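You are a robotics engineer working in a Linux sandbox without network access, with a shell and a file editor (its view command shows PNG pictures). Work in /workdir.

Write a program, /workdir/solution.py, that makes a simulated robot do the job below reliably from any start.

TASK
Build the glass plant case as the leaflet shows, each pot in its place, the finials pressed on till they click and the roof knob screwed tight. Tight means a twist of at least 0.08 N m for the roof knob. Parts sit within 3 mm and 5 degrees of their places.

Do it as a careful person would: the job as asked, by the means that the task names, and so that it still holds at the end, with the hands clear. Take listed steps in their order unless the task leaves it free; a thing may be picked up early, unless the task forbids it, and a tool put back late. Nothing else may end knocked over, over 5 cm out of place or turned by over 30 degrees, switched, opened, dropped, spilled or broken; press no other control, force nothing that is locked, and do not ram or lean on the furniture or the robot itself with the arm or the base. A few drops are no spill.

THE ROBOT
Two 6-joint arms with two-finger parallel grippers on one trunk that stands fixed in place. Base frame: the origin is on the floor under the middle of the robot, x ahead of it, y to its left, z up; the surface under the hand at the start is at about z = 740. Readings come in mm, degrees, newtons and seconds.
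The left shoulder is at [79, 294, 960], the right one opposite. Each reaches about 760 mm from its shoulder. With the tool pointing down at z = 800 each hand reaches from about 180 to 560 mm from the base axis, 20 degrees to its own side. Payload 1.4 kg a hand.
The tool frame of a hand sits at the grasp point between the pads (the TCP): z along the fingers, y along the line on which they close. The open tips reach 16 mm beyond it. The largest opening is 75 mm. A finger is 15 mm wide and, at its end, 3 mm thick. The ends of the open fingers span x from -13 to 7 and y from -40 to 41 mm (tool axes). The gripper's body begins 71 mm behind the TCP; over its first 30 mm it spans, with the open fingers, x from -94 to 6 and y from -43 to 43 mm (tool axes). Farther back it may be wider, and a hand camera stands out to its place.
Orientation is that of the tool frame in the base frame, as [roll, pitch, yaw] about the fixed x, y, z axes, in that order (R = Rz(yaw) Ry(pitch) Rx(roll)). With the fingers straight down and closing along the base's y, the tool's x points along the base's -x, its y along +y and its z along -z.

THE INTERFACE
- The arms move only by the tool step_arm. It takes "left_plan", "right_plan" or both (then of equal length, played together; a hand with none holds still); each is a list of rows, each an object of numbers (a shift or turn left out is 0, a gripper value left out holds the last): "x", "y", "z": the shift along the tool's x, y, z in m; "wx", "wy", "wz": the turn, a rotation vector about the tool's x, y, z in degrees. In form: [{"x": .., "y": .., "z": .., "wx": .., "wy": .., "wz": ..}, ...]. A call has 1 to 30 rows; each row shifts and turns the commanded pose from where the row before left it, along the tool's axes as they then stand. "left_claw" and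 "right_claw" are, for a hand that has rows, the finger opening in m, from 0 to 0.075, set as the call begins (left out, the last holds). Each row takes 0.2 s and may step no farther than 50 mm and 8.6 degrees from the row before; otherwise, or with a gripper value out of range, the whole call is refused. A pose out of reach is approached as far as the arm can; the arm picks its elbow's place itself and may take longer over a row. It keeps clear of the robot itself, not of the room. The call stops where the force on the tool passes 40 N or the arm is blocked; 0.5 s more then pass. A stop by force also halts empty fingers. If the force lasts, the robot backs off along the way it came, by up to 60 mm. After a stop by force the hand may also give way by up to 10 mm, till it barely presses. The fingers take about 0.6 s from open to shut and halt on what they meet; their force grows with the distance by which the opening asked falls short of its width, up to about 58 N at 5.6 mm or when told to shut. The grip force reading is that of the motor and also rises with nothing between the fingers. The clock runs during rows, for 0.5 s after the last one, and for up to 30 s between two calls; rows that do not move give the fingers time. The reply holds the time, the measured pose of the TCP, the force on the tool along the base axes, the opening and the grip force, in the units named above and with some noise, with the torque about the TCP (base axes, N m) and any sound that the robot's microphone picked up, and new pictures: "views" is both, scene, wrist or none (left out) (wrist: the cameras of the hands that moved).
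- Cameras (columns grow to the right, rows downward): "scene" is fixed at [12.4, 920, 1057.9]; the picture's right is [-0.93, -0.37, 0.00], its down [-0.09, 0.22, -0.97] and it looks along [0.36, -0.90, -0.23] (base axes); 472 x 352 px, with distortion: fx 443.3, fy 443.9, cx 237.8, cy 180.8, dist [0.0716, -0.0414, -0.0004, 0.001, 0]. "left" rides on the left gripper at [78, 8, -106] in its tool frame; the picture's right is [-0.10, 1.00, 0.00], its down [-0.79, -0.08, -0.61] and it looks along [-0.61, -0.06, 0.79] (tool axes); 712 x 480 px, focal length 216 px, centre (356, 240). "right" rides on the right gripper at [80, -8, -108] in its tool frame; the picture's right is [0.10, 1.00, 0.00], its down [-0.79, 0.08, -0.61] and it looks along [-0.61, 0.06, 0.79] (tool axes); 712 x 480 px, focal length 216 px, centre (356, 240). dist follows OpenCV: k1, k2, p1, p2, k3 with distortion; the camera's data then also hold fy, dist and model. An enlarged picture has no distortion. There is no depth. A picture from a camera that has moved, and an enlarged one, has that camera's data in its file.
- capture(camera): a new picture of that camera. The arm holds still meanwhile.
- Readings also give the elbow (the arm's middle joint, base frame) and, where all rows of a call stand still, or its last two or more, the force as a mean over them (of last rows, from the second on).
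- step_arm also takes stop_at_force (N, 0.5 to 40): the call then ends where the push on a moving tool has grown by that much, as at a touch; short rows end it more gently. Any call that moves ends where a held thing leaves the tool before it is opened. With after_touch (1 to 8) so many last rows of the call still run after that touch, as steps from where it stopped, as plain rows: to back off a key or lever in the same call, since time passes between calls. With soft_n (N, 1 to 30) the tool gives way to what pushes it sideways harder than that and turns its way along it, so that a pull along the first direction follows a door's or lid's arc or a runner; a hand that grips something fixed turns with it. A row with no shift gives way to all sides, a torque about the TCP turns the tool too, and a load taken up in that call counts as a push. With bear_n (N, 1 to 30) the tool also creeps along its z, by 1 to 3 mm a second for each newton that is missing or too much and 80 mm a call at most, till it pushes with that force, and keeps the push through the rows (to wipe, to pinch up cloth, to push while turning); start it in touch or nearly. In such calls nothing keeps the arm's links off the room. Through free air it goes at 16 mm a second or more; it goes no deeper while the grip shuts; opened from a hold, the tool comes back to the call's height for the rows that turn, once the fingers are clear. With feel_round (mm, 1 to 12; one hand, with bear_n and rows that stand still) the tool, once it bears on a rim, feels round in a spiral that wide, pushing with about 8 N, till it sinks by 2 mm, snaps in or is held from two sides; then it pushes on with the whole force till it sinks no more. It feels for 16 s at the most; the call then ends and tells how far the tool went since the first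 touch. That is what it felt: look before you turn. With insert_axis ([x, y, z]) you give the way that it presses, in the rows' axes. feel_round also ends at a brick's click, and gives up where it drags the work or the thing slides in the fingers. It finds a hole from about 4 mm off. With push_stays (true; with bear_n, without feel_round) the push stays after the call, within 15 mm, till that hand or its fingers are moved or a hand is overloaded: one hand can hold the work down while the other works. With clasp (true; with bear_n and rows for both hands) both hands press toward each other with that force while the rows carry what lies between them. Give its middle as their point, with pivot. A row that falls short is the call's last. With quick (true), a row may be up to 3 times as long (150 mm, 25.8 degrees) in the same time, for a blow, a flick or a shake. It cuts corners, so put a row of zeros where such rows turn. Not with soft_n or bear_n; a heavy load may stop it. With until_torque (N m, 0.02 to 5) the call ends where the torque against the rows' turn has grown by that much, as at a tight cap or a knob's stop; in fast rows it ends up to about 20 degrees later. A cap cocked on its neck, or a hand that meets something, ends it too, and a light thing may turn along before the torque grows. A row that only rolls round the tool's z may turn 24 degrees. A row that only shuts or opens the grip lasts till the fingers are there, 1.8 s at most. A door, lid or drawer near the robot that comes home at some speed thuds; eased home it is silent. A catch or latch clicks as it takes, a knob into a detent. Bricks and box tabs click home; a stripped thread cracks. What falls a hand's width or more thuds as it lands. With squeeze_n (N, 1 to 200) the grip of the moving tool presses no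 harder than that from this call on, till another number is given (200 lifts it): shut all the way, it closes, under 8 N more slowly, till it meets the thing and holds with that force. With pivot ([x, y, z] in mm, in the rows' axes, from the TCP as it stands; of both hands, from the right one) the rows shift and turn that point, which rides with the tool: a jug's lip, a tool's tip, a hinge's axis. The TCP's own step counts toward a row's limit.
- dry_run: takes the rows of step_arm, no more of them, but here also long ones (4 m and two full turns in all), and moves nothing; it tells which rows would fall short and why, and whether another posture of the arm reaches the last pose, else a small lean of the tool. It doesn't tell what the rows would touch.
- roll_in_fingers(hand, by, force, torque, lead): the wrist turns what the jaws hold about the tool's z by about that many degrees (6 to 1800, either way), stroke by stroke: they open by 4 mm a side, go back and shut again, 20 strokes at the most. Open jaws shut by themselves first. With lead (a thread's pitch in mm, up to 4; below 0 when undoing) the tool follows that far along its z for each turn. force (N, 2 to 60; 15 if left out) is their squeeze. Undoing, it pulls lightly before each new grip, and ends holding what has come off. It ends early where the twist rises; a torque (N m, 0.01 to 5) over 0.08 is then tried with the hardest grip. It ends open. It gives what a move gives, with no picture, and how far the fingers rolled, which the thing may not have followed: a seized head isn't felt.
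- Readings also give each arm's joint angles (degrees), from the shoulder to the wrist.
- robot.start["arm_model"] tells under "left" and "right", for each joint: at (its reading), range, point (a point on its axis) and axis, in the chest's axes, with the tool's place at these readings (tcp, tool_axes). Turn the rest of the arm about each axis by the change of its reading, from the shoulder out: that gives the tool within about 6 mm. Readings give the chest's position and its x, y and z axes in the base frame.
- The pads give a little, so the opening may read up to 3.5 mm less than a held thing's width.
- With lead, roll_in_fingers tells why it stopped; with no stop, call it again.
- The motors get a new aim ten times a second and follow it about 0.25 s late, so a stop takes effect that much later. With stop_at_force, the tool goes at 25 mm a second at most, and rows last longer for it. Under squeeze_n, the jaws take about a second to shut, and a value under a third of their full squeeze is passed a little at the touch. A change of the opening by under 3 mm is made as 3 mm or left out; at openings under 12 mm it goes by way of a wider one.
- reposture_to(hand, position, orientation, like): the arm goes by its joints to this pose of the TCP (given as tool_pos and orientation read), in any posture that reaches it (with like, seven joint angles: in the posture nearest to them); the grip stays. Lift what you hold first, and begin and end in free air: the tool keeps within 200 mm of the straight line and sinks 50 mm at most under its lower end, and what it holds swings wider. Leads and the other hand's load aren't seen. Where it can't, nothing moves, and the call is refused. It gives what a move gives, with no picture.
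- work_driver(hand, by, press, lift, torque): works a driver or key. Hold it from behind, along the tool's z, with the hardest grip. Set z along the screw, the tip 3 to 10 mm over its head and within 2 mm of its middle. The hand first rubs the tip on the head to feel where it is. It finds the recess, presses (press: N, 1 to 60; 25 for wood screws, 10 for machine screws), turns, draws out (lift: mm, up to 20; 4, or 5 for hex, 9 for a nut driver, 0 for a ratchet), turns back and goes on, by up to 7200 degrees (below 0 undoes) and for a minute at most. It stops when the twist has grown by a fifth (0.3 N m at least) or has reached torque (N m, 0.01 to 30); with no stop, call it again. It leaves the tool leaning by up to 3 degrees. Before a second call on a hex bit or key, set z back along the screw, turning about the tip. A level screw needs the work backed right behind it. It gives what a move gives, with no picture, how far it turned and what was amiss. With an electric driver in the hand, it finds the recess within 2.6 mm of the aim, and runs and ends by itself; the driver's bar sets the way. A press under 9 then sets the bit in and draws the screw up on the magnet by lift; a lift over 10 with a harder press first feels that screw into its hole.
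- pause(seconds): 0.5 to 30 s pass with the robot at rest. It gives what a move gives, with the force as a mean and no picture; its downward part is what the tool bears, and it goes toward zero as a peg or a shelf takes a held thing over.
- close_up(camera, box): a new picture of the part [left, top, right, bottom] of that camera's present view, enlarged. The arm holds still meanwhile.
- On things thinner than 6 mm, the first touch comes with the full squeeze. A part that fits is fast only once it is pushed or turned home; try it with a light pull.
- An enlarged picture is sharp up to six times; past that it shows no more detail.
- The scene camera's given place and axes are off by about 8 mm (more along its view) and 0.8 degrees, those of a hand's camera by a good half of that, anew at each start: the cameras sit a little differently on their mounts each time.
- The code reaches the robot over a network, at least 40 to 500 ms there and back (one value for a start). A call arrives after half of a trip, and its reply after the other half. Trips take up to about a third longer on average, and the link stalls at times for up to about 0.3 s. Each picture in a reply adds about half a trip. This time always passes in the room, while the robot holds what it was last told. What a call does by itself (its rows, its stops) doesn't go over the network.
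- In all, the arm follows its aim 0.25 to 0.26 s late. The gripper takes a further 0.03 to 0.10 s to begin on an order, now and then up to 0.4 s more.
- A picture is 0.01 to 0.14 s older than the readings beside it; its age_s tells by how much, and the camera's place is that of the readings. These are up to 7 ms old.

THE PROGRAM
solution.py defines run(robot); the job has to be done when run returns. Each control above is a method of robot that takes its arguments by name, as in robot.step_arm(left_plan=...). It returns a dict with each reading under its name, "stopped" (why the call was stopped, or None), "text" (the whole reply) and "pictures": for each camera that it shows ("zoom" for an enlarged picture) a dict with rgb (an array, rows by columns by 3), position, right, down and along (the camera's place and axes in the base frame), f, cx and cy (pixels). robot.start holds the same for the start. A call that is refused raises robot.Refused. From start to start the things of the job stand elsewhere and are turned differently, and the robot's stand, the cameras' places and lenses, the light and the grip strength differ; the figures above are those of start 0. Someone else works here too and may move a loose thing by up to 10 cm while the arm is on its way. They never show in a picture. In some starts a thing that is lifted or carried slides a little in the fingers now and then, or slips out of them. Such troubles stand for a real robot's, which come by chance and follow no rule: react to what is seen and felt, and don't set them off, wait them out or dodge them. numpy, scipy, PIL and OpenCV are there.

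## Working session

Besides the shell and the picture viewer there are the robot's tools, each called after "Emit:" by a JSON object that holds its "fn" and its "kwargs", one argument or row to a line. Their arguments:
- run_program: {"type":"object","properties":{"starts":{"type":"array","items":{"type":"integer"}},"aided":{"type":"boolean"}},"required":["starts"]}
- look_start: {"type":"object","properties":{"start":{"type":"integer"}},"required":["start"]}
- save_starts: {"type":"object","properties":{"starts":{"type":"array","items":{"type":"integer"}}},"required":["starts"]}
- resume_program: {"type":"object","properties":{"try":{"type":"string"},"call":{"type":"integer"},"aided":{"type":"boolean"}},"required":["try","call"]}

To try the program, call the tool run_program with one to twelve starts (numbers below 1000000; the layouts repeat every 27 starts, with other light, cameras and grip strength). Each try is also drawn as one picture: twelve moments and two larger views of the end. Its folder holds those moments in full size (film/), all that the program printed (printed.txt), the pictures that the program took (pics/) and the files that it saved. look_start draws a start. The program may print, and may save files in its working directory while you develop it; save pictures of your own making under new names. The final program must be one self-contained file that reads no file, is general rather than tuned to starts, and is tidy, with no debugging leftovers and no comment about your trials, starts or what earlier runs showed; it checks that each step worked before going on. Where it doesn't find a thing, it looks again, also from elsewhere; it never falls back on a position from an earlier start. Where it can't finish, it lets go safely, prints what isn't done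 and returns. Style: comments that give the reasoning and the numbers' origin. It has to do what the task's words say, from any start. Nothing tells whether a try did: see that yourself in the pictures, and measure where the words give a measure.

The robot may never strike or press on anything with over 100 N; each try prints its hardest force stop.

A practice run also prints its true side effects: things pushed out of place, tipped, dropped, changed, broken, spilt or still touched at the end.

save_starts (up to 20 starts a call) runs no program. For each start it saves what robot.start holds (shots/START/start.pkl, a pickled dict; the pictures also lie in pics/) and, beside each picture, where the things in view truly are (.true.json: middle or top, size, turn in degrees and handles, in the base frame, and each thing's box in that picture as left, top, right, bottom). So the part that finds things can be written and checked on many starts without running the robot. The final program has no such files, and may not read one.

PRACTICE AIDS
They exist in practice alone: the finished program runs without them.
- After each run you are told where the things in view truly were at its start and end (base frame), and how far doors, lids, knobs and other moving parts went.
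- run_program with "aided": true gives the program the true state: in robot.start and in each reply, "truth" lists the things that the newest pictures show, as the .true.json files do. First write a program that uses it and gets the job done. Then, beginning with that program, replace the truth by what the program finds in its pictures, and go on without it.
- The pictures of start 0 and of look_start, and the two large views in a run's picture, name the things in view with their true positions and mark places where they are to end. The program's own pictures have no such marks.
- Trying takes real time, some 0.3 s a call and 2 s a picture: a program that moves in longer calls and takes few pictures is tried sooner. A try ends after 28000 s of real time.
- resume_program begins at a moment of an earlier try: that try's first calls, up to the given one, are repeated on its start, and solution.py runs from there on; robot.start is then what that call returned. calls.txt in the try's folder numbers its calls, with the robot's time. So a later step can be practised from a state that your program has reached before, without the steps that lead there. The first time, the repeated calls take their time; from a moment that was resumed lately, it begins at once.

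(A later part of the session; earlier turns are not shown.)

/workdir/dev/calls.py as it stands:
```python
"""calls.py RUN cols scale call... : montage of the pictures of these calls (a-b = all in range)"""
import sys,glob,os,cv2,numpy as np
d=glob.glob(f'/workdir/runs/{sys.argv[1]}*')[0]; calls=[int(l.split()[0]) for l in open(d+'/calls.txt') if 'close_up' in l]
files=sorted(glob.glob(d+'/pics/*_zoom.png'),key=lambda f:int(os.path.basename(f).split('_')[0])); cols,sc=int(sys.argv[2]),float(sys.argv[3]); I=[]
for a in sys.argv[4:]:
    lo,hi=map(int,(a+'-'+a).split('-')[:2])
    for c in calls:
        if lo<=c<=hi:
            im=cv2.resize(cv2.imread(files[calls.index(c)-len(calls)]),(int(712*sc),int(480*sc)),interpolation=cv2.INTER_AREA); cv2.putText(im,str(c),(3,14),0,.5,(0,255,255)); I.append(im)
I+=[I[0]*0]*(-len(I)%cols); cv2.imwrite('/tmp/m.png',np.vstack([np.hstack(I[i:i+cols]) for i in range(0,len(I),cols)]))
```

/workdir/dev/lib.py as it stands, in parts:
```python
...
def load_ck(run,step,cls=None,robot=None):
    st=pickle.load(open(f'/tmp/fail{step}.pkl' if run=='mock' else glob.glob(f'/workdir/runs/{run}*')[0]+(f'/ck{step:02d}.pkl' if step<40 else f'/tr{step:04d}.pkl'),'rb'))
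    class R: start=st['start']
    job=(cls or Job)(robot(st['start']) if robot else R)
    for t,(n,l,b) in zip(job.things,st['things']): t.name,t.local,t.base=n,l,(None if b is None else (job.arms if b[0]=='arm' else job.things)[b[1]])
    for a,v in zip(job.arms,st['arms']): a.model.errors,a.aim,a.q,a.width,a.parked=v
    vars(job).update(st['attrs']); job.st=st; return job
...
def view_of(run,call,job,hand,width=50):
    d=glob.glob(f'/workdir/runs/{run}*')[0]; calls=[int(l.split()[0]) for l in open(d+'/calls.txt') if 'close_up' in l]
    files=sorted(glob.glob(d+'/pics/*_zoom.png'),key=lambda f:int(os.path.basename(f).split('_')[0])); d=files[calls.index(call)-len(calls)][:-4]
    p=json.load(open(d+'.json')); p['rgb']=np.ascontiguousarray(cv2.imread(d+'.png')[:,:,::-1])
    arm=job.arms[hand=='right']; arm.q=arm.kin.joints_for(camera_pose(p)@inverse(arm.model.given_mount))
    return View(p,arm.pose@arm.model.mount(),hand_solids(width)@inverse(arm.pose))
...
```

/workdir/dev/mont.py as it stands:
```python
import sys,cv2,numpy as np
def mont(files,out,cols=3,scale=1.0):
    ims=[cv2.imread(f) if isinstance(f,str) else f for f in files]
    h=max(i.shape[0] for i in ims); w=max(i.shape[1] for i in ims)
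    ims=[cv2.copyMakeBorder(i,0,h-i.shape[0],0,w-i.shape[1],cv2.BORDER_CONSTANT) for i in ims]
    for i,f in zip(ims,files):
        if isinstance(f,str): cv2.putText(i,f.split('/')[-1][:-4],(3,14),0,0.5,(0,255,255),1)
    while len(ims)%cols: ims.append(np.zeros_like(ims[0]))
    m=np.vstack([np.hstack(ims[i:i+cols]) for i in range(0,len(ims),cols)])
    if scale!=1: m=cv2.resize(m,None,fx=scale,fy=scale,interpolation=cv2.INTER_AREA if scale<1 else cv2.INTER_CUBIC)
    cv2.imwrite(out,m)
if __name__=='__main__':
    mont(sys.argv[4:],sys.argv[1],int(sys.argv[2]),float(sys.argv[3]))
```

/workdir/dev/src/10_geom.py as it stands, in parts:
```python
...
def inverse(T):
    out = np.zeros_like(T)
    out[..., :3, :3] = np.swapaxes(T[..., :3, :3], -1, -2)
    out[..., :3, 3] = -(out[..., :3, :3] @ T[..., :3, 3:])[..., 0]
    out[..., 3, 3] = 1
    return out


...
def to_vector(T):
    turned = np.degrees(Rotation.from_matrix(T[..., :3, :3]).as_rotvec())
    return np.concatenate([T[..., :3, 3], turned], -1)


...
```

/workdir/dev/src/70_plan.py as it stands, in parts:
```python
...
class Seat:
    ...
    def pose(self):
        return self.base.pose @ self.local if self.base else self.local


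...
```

```bash
cd /workdir/dev; cat > /workdir/dev/py <<'EOF'
#!/bin/bash
cd /workdir/dev; PYTHONPATH=/workdir/dev:$PYTHONPATH python3 "$@"
EOF
chmod +x py; cat > /tmp/a.py <<'EOF'
from lib import *
job=load_ck('034',697); arm=job.arms[0]; aim=arm.aimed; P={}
for c in (685,694,697):
    view_of('034',c,job,'left'); P[c]=arm.pose; print(c,arm.pose[:3,3],arm.q)
print('685->694',to_vector(inverse(P[685])@P[694])); print('694->697',to_vector(inverse(P[694])@P[697])); print('aim vs 697',to_vector(inverse(aim)@P[697]))
print(P[694])
EOF
./py /tmp/a.py; cat x2.py; cat ../runs/03{0,1}*/trace.txt | grep -v fit# | cut -c1-170 | head -60
```

```text
685 [349.92  75.04 983.1 ] [38.55 16.36 84.01 64.08 95.35 22.55]
694 [352.61  77.46 970.53] [38.2  15.68 87.81 60.15 95.78 22.57]
697 [345.42  82.   999.07] [38.38 13.67 83.92 65.67 95.96 22.5 ]
685->694 [ 1.25  3.02 12.66 -0.17 -0.91 -0.44]
694->697 [ -0.08   2.75 -29.65   0.03  -0.43   0.2 ]
aim vs 697 [ 0.38  1.12  2.85 -0.2   0.08  0.31]
[[ -0.94   0.22   0.27 352.61]
 [  0.21   0.97  -0.06  77.46]
 [ -0.27  -0.    -0.96 970.53]
 [  0.     0.     0.     1.  ]]
def main(robot):
    L,R=Arm(robot,'left'),Arm(robot,'right')
    E=pickle.load(open('/workdir/dev/err3.pkl','rb'))
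    L.model.errors,R.model.errors=np.array(E['left']),np.array(E['right'])
    cmd={a:a.kin.forward(a.q) for a in (L,R)}
    play=Arm.play
    def tracked(self,rows,*a,**k):
        for r in rows: cmd[self]=cmd[self]@from_vector(r)
        return play(self,rows,*a,**k)
    Arm.play=tracked
    go(R,tool([300,-420,1000]))
    rng=np.random.default_rng(1)
    for gain in (1,.6):
      for k in range(4):
        T=tool([rng.uniform(330,400),rng.uniform(0,150),rng.uniform(900,940)],-30,15); go(L,raised(T,12)); L.slide(T,6); tip=lambda A:place_of(A,(0,0,100))
        out=[tip(T)-tip(L.pose)]
        for i in range(4):
            L.slide(shift(*(gain*out[-1]))@L.pose); out.append(tip(T)-tip(L.pose))
        L.slide(raised(L.pose,-4),2); out.append(tip(T)-tip(L.pose))
        print(gain,*np.round(out,1))
    # knob and finial close-ups
    def seen(v,px,z): return v.on_level(px,z)[0]
    go(L,tool([330,0,960],0,10),opening=75); v=snap(L,'find')
    def brass(v,near):
        hsv=cv2.cvtColor(v.rgb,cv2.COLOR_RGB2HSV); m=((hsv[...,0]>10)&(hsv[...,0]<28)&(hsv[...,1]>150)&(hsv[...,2]>60)).astype(np.uint8)
        n,lab,st,c=cv2.connectedComponentsWithStats(cv2.morphologyEx(m,cv2.MORPH_CLOSE,np.ones((5,5)))); P=v.on_level(c[1:][st[1:,4]>15],750); 
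        return P[np.argmin(norm(P[:,:2]-near,axis=1))]
    K=brass(v,[470,-70]); print('knob',K)
    for i,(y,t,d) in enumerate([(-45,25,60),(-40,45,60),(-10,35,60)]):
        go(L,tool(K,y,t)@shift(z=-d)); snap(L,f'knob{i}',K,20)
    go(L,tool([330,0,960],0,10))
    # pull the rack by its first pane
    P=G@flat_pose(401,241,745,-96); T=P@tool([0,0,108],0,0)
    if L.kin.slack(L.joints_for(T))<5: T=P@tool([0,0,108],180,0)
    hold=inverse(T)@P
    go(L,tool([330,200,980],-90,0)); go(L,raised(T,70),opening=25); v=snap(L,'pane',place_of(P,(0,0,70)),80)
    f=fit_pose(SHORT_PANE,P,np.diag([2,1,.7,2,.5,1.5]),[v]); print(f.share,f.count,to_vector(inverse(P)@f.pose))
    T=f.pose@inverse(hold); L.slide(T); L.set_fingers(0); print('pane',L.width,L.force); snap(L,'pane held',place_of(P,(0,0,70)),80)
    for d in (5,15,30):
        L.slide(shift(-d,0,0)@T,5); print('pull',d,L.pose[:3,3]-T[:3,3],L.force,L.reply['left_ft_torque'])
    snap(L,'pulled')
    T=L.pose; L.slide(raised(T,40),8); print('lifted',L.force,L.width); snap(L,'lifted',place_of(L.pose@hold,(0,0,50)),80)
    # the right hand looks at finials
    go(R,tool([400,-250,980],0,10)); v=snap(R,'findR'); F=brass(v,[350,-130]); print(F)
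    for i,(y,t,d) in enumerate([(20,0,70),(90,0,70),(-60,0,70)]):
        T=tool(F,y,t)@shift(z=-d-(30 if i==2 else 0))
        if R.kin.slack(R.joints_for(T))>0: go(R,raised(T,60)); go(R,T); snap(R,f'fin{i}',F,22); go(R,raised(T,60))
[0 1s] begin 22:43:17
[501 1s] STEP 16 the frame
[505 10s] tilt 52 0 low 11.9 [  87.94    8.03 -117.77   24.  ] tip 19.1 lag 1.6 rot 0.3 [-0.4  0.3  1.5] z row [ -0.79   0.    -0.61 773.04]
[506 11s] tilt 52 0 low 9.1 [  87.94    8.03 -117.77   24.  ] tip 16.0 lag 2.6 rot 0.3 [-4.  -0.9  6.8] z row [ -0.79   0.    -0.62 769.94]
[507 12s] tilt 52 0 low 8.3 [  87.94    8.03 -117.77   24.  ] tip 14.9 lag 5.5 rot 0.3 [-3.1 -0.4 16.3] z row [ -0.79   0.    -0.62 768.84]
[508 14s] tilt 52 0 low 7.4 [  87.94    8.03 -117.77   24.  ] tip 13.8 lag 8.4 rot 0.4 [-7.4 -2.8 28.5] z row [ -0.79   0.    -0.62 767.73]
[512 18s] tilt 62 0 low 12.9 [  87.94    8.03 -117.77   24.  ] tip 46.7 lag 3.0 rot 0.3 [0.  0.5 1.5] z row [ -0.88   0.    -0.47 799.04]
[513 19s] tilt 62 0 low 9.3 [  87.94    8.03 -117.77   24.  ] tip 42.8 lag 3.2 rot 0.3 [-0.5 -0.4  8.1] z row [ -0.88   0.    -0.47 795.19]
[514 20s] tilt 62 0 low 8.2 [  87.94    8.03 -117.77   24.  ] tip 41.7 lag 6.1 rot 0.5 [-7.1 -1.5 19.3] z row [ -0.88   0.    -0.47 794.09]
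[515 21s]   ! step_arm stopped in row 3 (left hand): the force on the tool passed its limit at 41 N (the readings are from after the stop); the commanded pose is now the 
[515 21s] tilt 62 0 low 9.2 [  87.94    8.03 -117.77   24.  ] tip 41.9 lag 0.0 rot 0.0 [-2.4 -1.2 10.8] z row [ -0.88   0.    -0.48 794.33]
[516 23s] tilt 62 0 low 7.7 [  87.94    8.03 -117.77   24.  ] tip 40.6 lag 2.8 rot 0.1 [-7.3 -2.7 27.2] z row [ -0.88   0.    -0.48 793.06]
[520 28s] tilt 75 0 low 13.3 [  87.94    8.03 -117.77   24.  ] tip 82.3 lag 0.5 rot 0.2 [-4.1 -2.  11.3] z row [ -0.97   0.    -0.26 832.07]
[521 29s] tilt 75 0 low 13.3 [  87.94    8.03 -117.77   24.  ] tip 87.7 lag 9.5 rot 2.3 [-4.  -0.8 13.2] z row [ -0.98   0.    -0.22 837.01]
[525 34s] tilt 62 35 low 13.0 [  87.94    8.03 -117.77   24.  ] tip 24.1 lag -1.3 rot 0.1 [-0.6  0.1  1.4] z row [ -0.72   0.51  -0.47 781.51]
[526 35s] tilt 62 35 low 8.3 [  87.94    8.03 -117.77   24.  ] tip 19.4 lag -2.0 rot 0.1 [1.  0.7 1.6] z row [ -0.72   0.51  -0.47 776.78]
[527 36s] tilt 62 35 low 4.7 [  87.94    8.03 -117.77   24.  ] tip 15.8 lag -1.5 rot 0.2 [-0.9 -0.1  2.1] z row [ -0.72   0.51  -0.47 773.22]
[528 37s] tilt 62 35 low 0.9 [  87.94    8.03 -117.77   24.  ] tip 12.1 lag -1.2 rot 0.2 [-0.8  0.7  1.5] z row [ -0.72   0.51  -0.47 769.46]
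[529 38s] tilt 62 35 low -3.3 [  87.94    8.03 -117.77   24.  ] tip 7.8 lag -1.5 rot 0.2 [-2.1 -1.2  0.7] z row [ -0.72   0.51  -0.47 765.21]
[530 39s] tilt 62 35 low -7.2 [  87.94    8.03 -117.77   24.  ] tip 5.2 lag -0.1 rot 0.6 [-0.9  0.5  2.2] z row [ -0.73   0.51  -0.46 762.52]
[531 40s] tilt 62 35 low -9.2 [  87.94    8.03 -117.77   24.  ] tip 4.6 lag 3.2 rot 1.3 [-1.   1.   2.9] z row [ -0.73   0.52  -0.45 761.83]
[532 41s] tilt 62 35 low -11.3 [  87.94    8.03 -117.77   24.  ] tip 3.8 lag 6.4 rot 2.0 [-2.9 -0.1  8. ] z row [ -0.73   0.52  -0.44 761.02]
[533 42s] tilt 62 35 low -11.8 [  87.94    8.03 -117.77   24.  ] tip 2.4 lag 9.1 rot 3.1 [-2.5 -2.6 12.1] z row [ -0.72   0.54  -0.44 759.71]
[537 48s] tilt 62 -35 low 12.6 [  87.94    8.03 -117.77   24.  ] tip 32.0 lag -1.3 rot 0.3 [-0.4  1.   1.3] z row [ -0.73  -0.5   -0.47 789.34]
[538 49s] tilt 62 -35 low 11.1 [  87.94    8.03 -117.77   24.  ] tip 30.4 lag 1.2 rot 0.8 [-4.7  1.8 12.5] z row [ -0.72  -0.51  -0.47 787.81]
[539 50s] tilt 62 -35 low 10.5 [  87.94    8.03 -117.77   24.  ] tip 29.2 lag 4.2 rot 1.9 [-9.9  3.9 23.3] z row [ -0.71  -0.53  -0.46 786.73]
[540 51s] [  77.94    8.03 -105.77] [  83.08   10.49 -120.  ]
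[0 1s] begin 22:45:48
[501 1s] STEP 16 the frame
[504 5s] tilt 56 0 low 6.5 [  90.64   -6.25 -119.82   24.  ] tip 24.6 lag -1.4 rot 0.5 [-2.4 -1.6  1.3] z row [ -0.83  -0.    -0.56 778.  ]
[505 6s] tilt 56 0 low 3.1 [  90.64   -6.25 -119.82   24.  ] tip 21.1 lag -0.9 rot 0.3 [-0.2 -1.1  0.4] z row [ -0.83  -0.    -0.56 774.51]
[506 7s] tilt 56 0 low -1.8 [  90.64   -6.25 -119.82   24.  ] tip 16.0 lag -2.0 rot 0.4 [-0.2  0.   2. ] z row [ -0.83  -0.    -0.56 769.41]
[507 7s] tilt 56 0 low -5.4 [  90.64   -6.25 -119.82   24.  ] tip 12.7 lag -1.4 rot 0.3 [ 0.5 -0.3  1.4] z row [ -0.83  -0.    -0.56 766.03]
[508 8s] tilt 56 0 low -8.8 [  90.64   -6.25 -119.82   24.  ] tip 8.9 lag -1.1 rot 0.4 [-1.   0.3  2.2] z row [ -0.83  -0.    -0.56 762.34]
[509 9s] tilt 56 0 low -13.1 [  90.64   -6.25 -119.82   24.  ] tip 4.6 lag -1.4 rot 0.4 [-0.3 -0.8  1.2] z row [ -0.83  -0.    -0.56 758.04]
[510 10s] tilt 56 0 low -15.5 [  90.64   -6.25 -119.82   24.  ] tip 2.6 lag 0.5 rot 0.3 [-4.5 -0.8 18.7] z row [ -0.83  -0.    -0.56 755.95]
[514 14s] tilt 64 0 low 1.9 [  90.64   -6.25 -119.82   24.  ] tip 42.4 lag -2.6 rot 0.2 [-1.8 -1.   1.5] z row [ -0.9    0.    -0.44 794.42]
[515 15s] tilt 64 0 low -1.1 [  90.64   -6.25 -119.82   24.  ] tip 39.7 lag -1.4 rot 0.1 [-1.9  0.5  1.4] z row [ -0.9    0.    -0.44 791.62]
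[516 15s] tilt 64 0 low -5.9 [  90.64   -6.25 -119.82   24.  ] tip 34.9 lag -2.2 rot 0.1 [-0.2 -0.5  1.2] z row [ -0.9    0.    -0.44 786.83]
[517 16s] tilt 64 0 low -9.0 [  90.64   -6.25 -119.82   24.  ] tip 31.4 lag -1.6 rot 0.2 [-1.  -0.6  2.1] z row [ -0.9    0.    -0.44 783.44]
[518 17s] tilt 64 0 low -12.3 [  90.64   -6.25 -119.82   24.  ] tip 28.4 lag -0.7 rot 0.2 [-0.2  0.   0.9] z row [ -0.9    0.    -0.44 780.35]
[519 18s] tilt 64 0 low -14.4 [  90.64   -6.25 -119.82   24.  ] tip 26.1 lag 1.0 rot 0.2 [-8.5 -1.3 21.6] z row [ -0.9   -0.    -0.44 778.06]
[523 22s] tilt 72 0 low 2.0 [  90.64   -6.25 -119.82   24.  ] tip 63.9 lag -2.9 rot 0.4 [-0.2 -1.   2.8] z row [ -0.95   0.    -0.31 814.42]
[524 22s] tilt 72 0 low -1.5 [  90.64   -6.25 -119.82   24.  ] tip 60.4 lag -2.4 rot 0.3 [-0.8 -0.8  0.8] z row [ -0.95   0.    -0.31 810.93]
[525 23s] tilt 72 0 low -5.4 [  90.64   -6.25 -119.82   24.  ] tip 56.6 lag -2.3 rot 0.3 [-0.7 -0.4  1. ] z row [ -0.95   0.    -0.31 807.03]
[526 24s] tilt 72 0 low -8.6 [  90.64   -6.25 -119.82   24.  ] tip 53.3 lag -1.7 rot 0.4 [-0.5 -0.1  2.1] z row [ -0.95   0.    -0.31 803.73]
[527 24s] tilt 72 0 low -12.5 [  90.64   -6.25 -119.82   24.  ] tip 49.4 lag -1.6 rot 0.4 [-2.8 -1.7  6.5] z row [ -0.95   0.    -0.31 799.84]
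[528 25s] tilt 72 0 low -13.6 [  90.64   -6.25 -119.82   24.  ] tip 48.6 lag 1.6 rot 0.3 [-14.3  -4.5  33.1] z row [ -0.95  -0.    -0.31 799.05]
[532 29s] tilt 66 30 low 5.6 [  90.64   -6.25 -119.82   24.  ] tip 38.7 lag -1.0 rot 0.3 [-0.1  0.8  1. ] z row [ -0.79   0.45  -0.41 794.95]
[533 29s] tilt 66 30 low 0.9 [  90.64   -6.25 -119.82   24.  ] tip 33.7 lag -2.0 rot 0.4 [-1.   0.6  0.8] z row [ -0.79   0.45  -0.41 789.97]
[534 30s] tilt 66 30 low -3.7 [  90.64   -6.25 -119.82   24.  ] tip 29.5 lag -2.2 rot 0.2 [-1.1  0.2  0.5] z row [ -0.79   0.45  -0.41 785.78]
[535 31s] tilt 66 30 low -7.8 [  90.64   -6.25 -119.82   24.  ] tip 25.4 lag -2.3 rot 0.2 [-0.2  0.1  1.1] z row [ -0.79   0.45  -0.41 781.69]
[536 32s] tilt 66 30 low -11.2 [  90.64   -6.25 -119.82   24.  ] tip 21.7 lag -2.1 rot 0.4 [-1.6 -1.3  5.1] z row [ -0.79   0.46  -0.41 777.98]
[537 33s] tilt 66 30 low -11.6 [  90.64   -6.25 -119.82   24.  ] tip 21.0 lag 1.4 rot 1.5 [-6.5 -5.7 17.9] z row [ -0.78   0.47  -0.41 777.44]
[541 37s] tilt 66 -30 low 5.3 [  90.64   -6.25 -119.82   24.  ] tip 32.5 lag -2.4 rot 0.3 [ 0.  -0.7  2.1] z row [ -0.79  -0.46  -0.41 788.83]
[542 38s] tilt 66 -30 low 1.8 [  90.64   -6.25 -119.82   24.  ] tip 29.1 lag -1.9 rot 0.2 [0.4 0.1 1.5] z row [ -0.79  -0.46  -0.41 785.35]
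[543 38s] tilt 66 -30 low -2.2 [  90.64   -6.25 -119.82   24.  ] tip 25.1 lag -1.9 rot 0.3 [-0.2 -1.   1.5] z row [ -0.79  -0.46  -0.41 781.37]
[544 39s] tilt 66 -30 low -6.3 [  90.64   -6.25 -119.82   24.  ] tip 21.0 lag -2.0 rot 0.3 [-0.7  0.7  1.3] z row [ -0.79  -0.46  -0.41 777.28]
[545 40s] tilt 66 -30 low -10.5 [  90.64   -6.25 -119.82   24.  ] tip 16.8 lag -2.2 rot 0.3 [-0.5 -0.5  2.5] z row [ -0.79  -0.46  -0.41 773.09]
[546 41s] tilt 66 -30 low -12.9 [  90.64   -6.25 -119.82   24.  ] tip 14.4 lag -0.5 rot 1.3 [-6.9  5.1 16.8] z row [ -0.79  -0.47  -0.41 770.74]
```

```bash
cd /workdir/dev; cat src/40_vision.py; grep -n "^def line" -A32 src/10_geom.py; cat shapefit.py
```

```text
# ---------------------------------------------------------------------------------------------
# Seeing: a part is found by laying its edges on the edges of a picture
# ---------------------------------------------------------------------------------------------

DIRECTIONS = 8  # edge directions told apart in the coarse search


class View:
    """One picture, with the camera's pose and the solids that may stand in its way."""

    def __init__(self, picture, pose, blockers=()):
        self.rgb = picture["rgb"]
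        self.f = picture["f"]
        self.centre = np.array([picture["cx"], picture["cy"]]) - 0.5  # pixel 0 spans 0 to 1
        self.size = np.array(self.rgb.shape[1::-1])
        self.pose, self.eye = pose, pose[:3, 3]
        self.blockers = np.reshape(blockers, (-1, PLANES, 4))
        # The root evens out the contrast between dark and light parts.
        smooth = cv2.GaussianBlur(16 * np.sqrt(self.rgb.astype(np.float32) + 8), (0, 0), 0.9)
        self.dx = cv2.Sobel(smooth, -1, 1, 0, scale=0.125)
        self.dy = cv2.Sobel(smooth, -1, 0, 1, scale=0.125)
        # Most pixels show no edge, so the median gradient is the camera's grain.
        grain = np.median(np.sqrt((self.dx[::4, ::4] ** 2 + self.dy[::4, ::4] ** 2).sum(-1)))
        self.faint = max(2.2 * grain, 1.5)
        self.distances = self.distance_maps()

    def distance_maps(self):
        """For each direction, the pixels to the nearest edge that runs about that way."""
        dx, dy = (np.int16(8 * d) for d in (self.dx, self.dy))
        is_edge = cv2.Canny(dx, dy, 8 * self.faint, 14 * self.faint, L2gradient=True) > 0
        rows, columns = np.nonzero(is_edge)
        gx, gy = self.dx[rows, columns], self.dy[rows, columns]
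        angle = 0.5 * np.arctan2(2 * (gx * gy).sum(1), (gx * gx - gy * gy).sum(1)) + np.pi / 2
        maps = []
        for k in range(DIRECTIONS):
            off = (angle / np.pi * DIRECTIONS - k + DIRECTIONS / 2) % DIRECTIONS
            near = np.abs(off - DIRECTIONS / 2) < 0.95
            image = np.ones(is_edge.shape, np.uint8)
            image[rows[near], columns[near]] = 0
            maps.append(cv2.distanceTransform(image, cv2.DIST_L2, 3))
        return np.minimum(maps, 1e3).astype(np.float16)

    def behind(self, solids):
        """The same view, with more that may stand in its way."""
        other = copy.copy(self)
        other.blockers = np.concatenate([self.blockers, solids])
        return other

    def pixels(self, points):
        """Pixels of points in the camera's frame."""
        return points[..., :2] / np.maximum(points[..., 2:], 1e-3) * self.f + self.centre

    def inside(self, pixels, border=3):
        return ((pixels > border) & (pixels < self.size - 1 - border)).all(-1)

    def shows(self, points):
        """Which points are in the picture and not hidden. The blockers are grown a little, since
        they are only known to a millimetre or so."""
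        local = apply(inverse(self.pose), points)
        shown = self.inside(self.pixels(local)) & (local[:, 2] > 20)
        shown[shown] = ~hidden(self.blockers, self.eye, points[shown], 0.8)
        return shown

    def colours(self, points):
        """The shares of red, green and blue at those of the points that the picture shows."""
        shown = self.shows(points)
        columns, rows = self.pixels(apply(inverse(self.pose), points[shown])).round().astype(int).T
        rgb = self.rgb[rows, columns] + 6.0  # so that black counts as grey
        return shown, rgb / rgb.sum(1, keepdims=True)

    def trace(self, T, edges):
        """Camera coordinates, pixels and picture directions of the edges of a part at T."""
        seen_from = inverse(self.pose) @ T
        points = apply(seen_from, edges[:, :3])
        along = edges[:, 3:] @ np.swapaxes(seen_from[..., :3, :3], -1, -2)
        across = along[..., :2] * points[..., 2:] - points[..., :2] * along[..., 2:]
        return points, self.pixels(points), across

    def edge_distance(self, pixels, directions):
        angle = np.arctan2(directions[..., 1], directions[..., 0])
        k = np.round(angle / np.pi * DIRECTIONS).astype(int) % DIRECTIONS
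        at = np.clip(pixels + 0.5, 0, self.size - 1).astype(int)
        return self.distances[k, at[..., 1], at[..., 0]].astype(np.float32)

    def edge_offsets(self, pixels, normals, reach):
        """For each sample, the sub-pixel way along its normal to the likeliest edge, and whether
        there is one."""
        steps = np.arange(-reach - 1, reach + 1.1, 0.5)
        at = (pixels[:, None] + steps[:, None] * normals[:, None]).astype(np.float32)
        dx, dy = (cv2.remap(d, at, None, cv2.INTER_CUBIC) for d in (self.dx, self.dy))
        nx, ny = normals[:, 0, None, None], normals[:, 1, None, None]
        across, along = norm(dx * nx + dy * ny, axis=2), norm(dx * ny - dy * nx, axis=2)
        before, here, after = across[:, :-2], across[:, 1:-1], across[:, 2:]
        peak = (here >= before) & (here > after) & (here > self.faint) & (here > 1.7 * along[:, 1:-1])
        liking = peak * here / (here + 3 * self.faint) * np.exp(-1.5 * (steps[1:-1] / reach) ** 2)
        row, best = np.arange(len(pixels)), liking.argmax(1)
        a, b, c = before[row, best], here[row, best], after[row, best]
        return steps[best + 1] + 0.25 * (a - c) / np.minimum(a - 2 * b + c, -1e-6), peak[row, best]


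def visible_edges(shape, T, view):
    """The edge samples of a shape at T which this view should show."""
    edges = shape.edges_from(place_of(inverse(T), view.eye))
    points, _, across = view.trace(T, edges)
    edges = edges[norm(across, axis=1) > 0.2 * points[:, 2]]  # not those seen end on
    return edges[view.shows(apply(T, edges[:, :3]))]


def doubt_about(T, frame, spreads):
    """Columns of small motions of the pose T, in its own axes, for independent shifts along and
    turns about the axes of another frame."""
    relative = inverse(T) @ frame
    R, p = relative[:3, :3], relative[:3, 3]
    columns = np.zeros((6, 6))
    columns[:3, :3] = columns[3:, 3:] = R
    columns[:3, 3:] = np.radians(np.cross(p, R.T).T)
    return columns * spreads


def support(view, poses, edges, slack):
    """For each pose, the share of the samples that have an edge within about `slack` mm."""
    points, pixels, across = view.trace(poses, edges)
    allowed = np.maximum(slack * view.f / np.maximum(points[..., 2], 20), 1.8)
    near = np.maximum(1 - (view.edge_distance(pixels, across) / allowed) ** 2, 0)
    return np.where(view.inside(pixels) & (points[..., 2] > 20), near, 0.2).mean(-1)


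def thinned(rows, count):
    return rows[np.linspace(0, len(rows) - 1, min(count, len(rows))).astype(int)]


def edge_slopes(view, T, edges):
    """Pixels and normals of edge samples, and how a small motion of T moves them along the normal."""
    points, pixels, across = view.trace(T, edges)
    normals = unit(np.c_[-across[:, 1], across[:, 0]])
    pull = np.c_[normals, -(normals * points[:, :2]).sum(1) / points[:, 2]] * view.f / points[:, 2:]
    pull = pull @ view.pose[:3, :3].T @ T[:3, :3]
    return pixels, normals, np.c_[pull, np.radians(np.cross(edges[:, :3], pull))]


def settle_roughly(shape, guess, root, views):
    """Random search with a shrinking tolerance, so that no nearby wrong edge holds the fit.
    A pose is guess @ from_vector(root @ u), with u of unit spread. Gives the best few u."""
    sets = [(view, thinned(visible_edges(shape, guess, view), 110)) for view in views]
    sets = [(view, edges) for view, edges in sets if len(edges) > 5]
    if not sets:
        return np.zeros((1, 6))
    moves = np.vstack([edge_slopes(view, guess, edges)[2] @ root * view.trace(guess, edges)[0][:, 2:]
                       / view.f for view, edges in sets])  # mm per unit of u
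    stiffness = moves.T @ moves / len(moves)
    slack = max(0.6 * np.sqrt(np.trace(stiffness)), 0.6)
    rng = np.random.default_rng(0)
    u = np.vstack([np.zeros(6), 1.2 * rng.standard_normal((900, 6))])
    while True:
        poses = guess @ from_vector(u @ root.T)
        score = sum(len(edges) * support(view, poses, edges, slack) for view, edges in sets)
        u = u[np.argsort(0.004 * (u ** 2).sum(1) - score / len(moves))]
        if slack <= 0.6:
            return u[:1]
        slack = max(0.55 * slack, 0.6)
        step = np.linalg.cholesky(np.linalg.inv(8 * stiffness / slack ** 2 + 3 * np.eye(6)))
        u = np.vstack([u[:25], np.repeat(u[:25], 16, 0) + rng.standard_normal((400, 6)) @ step.T])


class Fit:
    """A fitted pose. `share` of the visible edge samples (`count` of them) lie on picture edges;
    `information` is what the pictures alone tell about the pose, `spread` what doubt is left."""

    def __init__(self, pose, share=0.0, count=0, information=None, spread=None, surprise=0.0):
        self.pose, self.share, self.count = pose, share, count
        self.information, self.spread, self.surprise = information, spread, surprise

    def good(self, share=0.5, count=25):
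        return self.share >= share and self.count >= count and self.surprise < 5


def fit_pose(shape, guess, doubt, views, rough=True):
    """The pose near `guess` at which the shape's edges lie best on the views' edges. The columns
    of `doubt` say how the guess may be wrong."""
    root = np.linalg.cholesky(doubt @ doubt.T + 1e-6 * np.eye(6))
    u = settle_roughly(shape, guess, root, views)[0] if rough else np.zeros(6)
    for reach in (5, 3.5, 2.5, 2):
        T = guess @ from_vector(root @ u)
        matches, total = [], 0
        for view in views:
            edges = visible_edges(shape, T, view)
            if len(edges):
                pixels, normals, _ = edge_slopes(view, T, edges)
                offsets, found = view.edge_offsets(pixels, normals, reach)
                matches.append((view, edges[found], (pixels + offsets[:, None] * normals)[found]))
                total += len(edges)
        if sum(len(edges) for _, edges, _ in matches) < 6:
            return Fit(guess)
        for _ in range(3):
            T = guess @ from_vector(root @ u)
            misses, slopes = [], []
            for view, edges, targets in matches:
                pixels, normals, slope = edge_slopes(view, T, edges)
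                misses.append(((pixels - targets) * normals).sum(1))
                slopes.append(slope)
            miss, slope = np.concatenate(misses), np.vstack(slopes)
            # Neighbouring samples err together, so each counts as good to only 1.2 pixels.
            weight = 1 / (1 + (miss / (0.3 * reach)) ** 2) / 1.2 ** 2
            information = slope.T @ (slope * weight[:, None])
            stiffness = root.T @ information @ root + np.eye(6)
            u = u - np.linalg.solve(stiffness, root.T @ slope.T @ (weight * miss) + u)
    count = int((np.abs(miss) < 1.1).sum())
    spread = np.sqrt(np.diag(root @ np.linalg.inv(stiffness) @ root.T))
    return Fit(guess @ from_vector(root @ u), count / total, count, information, spread, norm(u))
178:def line(a, b, step=4.0):
179-    a, b = np.asarray(a, float), np.asarray(b, float)
180-    length = norm(b - a)
181-    count = max(2, int(round(length / step)))
182-    margin = min(0.15, 1.0 / length)  # corners are left out: their gradient has no one direction
183-    part = margin + (1 - 2 * margin) * (np.arange(count) + 0.5) / count
184-    return np.c_[a + part[:, None] * (b - a), np.tile(unit(b - a), (count, 1))]
185-
186-
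187-def outline(corners, step=4.0):
188-    return np.vstack([line(a, b, step) for a, b in zip(corners, np.roll(corners, -1, 0))])
189-
190-
191-CORNERS = ((1, 1), (-1, 1), (-1, -1), (1, -1))
192-
193-
194-def rectangle(half_x, half_y, z, step=4.0, x=0.0, y=0.0):
195-    return outline([(x + a * half_x, y + b * half_y, z) for a, b in CORNERS], step)
196-
197-
198-def uprights(half_x, half_y, z0, z1, step=4.0):
199-    return np.vstack([line((a * half_x, b * half_y, z0), (a * half_x, b * half_y, z1), step)
200-                      for a, b in CORNERS])
201-
202-
203-def circle(radius, z, count=24, x=0.0, y=0.0):
204-    a = np.arange(count) * 2 * np.pi / count
205-    c, s = np.cos(a), np.sin(a)
206-    return np.c_[x + radius * c, y + radius * s, np.full(count, z), -s, c, 0 * c]
207-
208-
209-class Turned:
210-    """A surface turned about z from the profile [(r, z), ...], whose outline depends on the eye."""
from lib import *
def shapefit(make,p,items,reaches=(12,8,6,4,3,2.5,2)):
    """items: [view,pose,doubt]; make(p)->shape. Joint fit of p and the poses."""
    p=np.array(p,float); U=np.zeros((len(items),6)); roots=[np.linalg.cholesky(d@d.T+1e-6*np.eye(6)) for _,_,d in items]; p0=p.copy()
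    for reach in reaches:
      for it in range(2):
        rows=[];rhs=[]; s=make(p); n=len(p); sh=[]
        for k,(v,g,_) in enumerate(items):
            T=g@from_vector(roots[k]@U[k]); E=visible_edges(s,T,v); px,nn,sl=edge_slopes(v,T,E); o,f=v.edge_offsets(px,nn,reach); sh.append((f&(abs(o)<1.1)).mean())
            J=np.zeros((len(E),n+6*len(items))); J[:,n+6*k:n+6*k+6]=sl@roots[k]; eye=place_of(inverse(T),v.eye)
            for i in range(n):
                q=p.copy(); q[i]+=.05; s2=make(q); E2=np.vstack([s2.edges]+([s2.turned.outline(eye)] if s2.turned else []))
                j=(norm(E[:,None,:3]-E2[None,:,:3],axis=2)+3*norm(E[:,None,3:]-E2[None,:,3:],axis=2)).argmin(1); D=E2[j,:3]-E[:,:3]; D-=(D*E[:,3:]).sum(1,keepdims=True)*E[:,3:]
                D[norm(D,axis=1)>.15]=0; J[:,i]=(D*sl[:,:3]).sum(1)/.05
            w=f/np.sqrt(1+(o/(.4*reach))**2); rows.append(J*w[:,None]); rhs.append(o*w)
        A=np.vstack(rows+[np.diag([.3]*n+[1]*6*len(items))]); b=np.r_[np.concatenate(rhs),.3*(p0-p),-U.ravel()]
        x=np.linalg.lstsq(A,b,rcond=None)[0]; p+=x[:n]; U+=x[n:].reshape(-1,6)
      print(reach,p,np.round(sh,2))
    return p,[g@from_vector(r@u) for (_,g,_),r,u in zip(items,roots,U)]
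```

```bash
cd /workdir/dev; sed -n '649,673p' ../runs/034*/calls.txt | grep close | awk '{printf $1" "}'; awk '/ STEP /{s=$4} s==22' ../runs/034*/trace.txt | cut -c1-150; python3 calls.py 034 2 1 651-653 673-673 697-697
```

```text
651 653 659 660 661 662 663 673 [649 1643s] STEP 22 the roof
[649 1643s]  leg roof right from [ 567. -118.  806.] lean 30 to [347.  73. 944.] lean 30 plinth
[651 1647s]   look [ 573. -118.  778.]
[651 1647s]     judge roof 0.90 [ 571.98 -117.09  743.36] None
[653 1650s]    fit#163 roof sh 0.89 n 261 su 2.2 d [-0.21  0.56  3.38 -0.25 -0.3   0.22] sd [0.06 0.16 0.13 0.12 0.08 0.09]
[663 1664s]    fit#164 roof(held) sh 0.76 n 369 su 0.7 d [ 0.69  0.06  0.34  0.11  0.04 -0.08] sd [0.03 0.06 0.04 0.04 0.04 0.04]
[663 1664s]    fit#165 roof(held) sh 0.76 n 370 su 0.3 d [ 0.69  0.06  0.34  0.11  0.04 -0.08] sd [0.03 0.06 0.04 0.04 0.04 0.04]
[663 1664s]    fit#166 roof(held) sh 0.76 n 368 su 0.1 d [ 0.69  0.06  0.34  0.12  0.04 -0.08] sd [0.03 0.06 0.04 0.04 0.04 0.04]
[663 1664s]    fit#167 frame sh 0.87 n 262 su 2.0 d [ 2.86  1.96  0.82 -0.08 -0.12 -0.03] sd [0.05 0.07 0.08 0.05 0.1  0.08]
[670 1679s]   lowered h -0.1 lag 7.1 F [-2.1 -3.6  3.3]
[673 1686s]    fit#168 roof sh 0.72 n 202 su 1.5 d [ 0.4   1.7   0.2  -0.13 -0.15  0.03] sd [0.08 0.21 0.18 0.17 0.09 0.1 ]
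[673 1686s]    fit#169 roof sh 0.72 n 201 su 0.5 d [ 0.43  1.71  0.19 -0.13 -0.18  0.03] sd [0.08 0.21 0.18 0.17 0.09 0.11]
[673 1686s]    fit#170 roof sh 0.72 n 200 su 0.2 d [ 0.44  1.71  0.18 -0.13 -0.18  0.03] sd [0.08 0.22 0.18 0.17 0.09 0.11]
```

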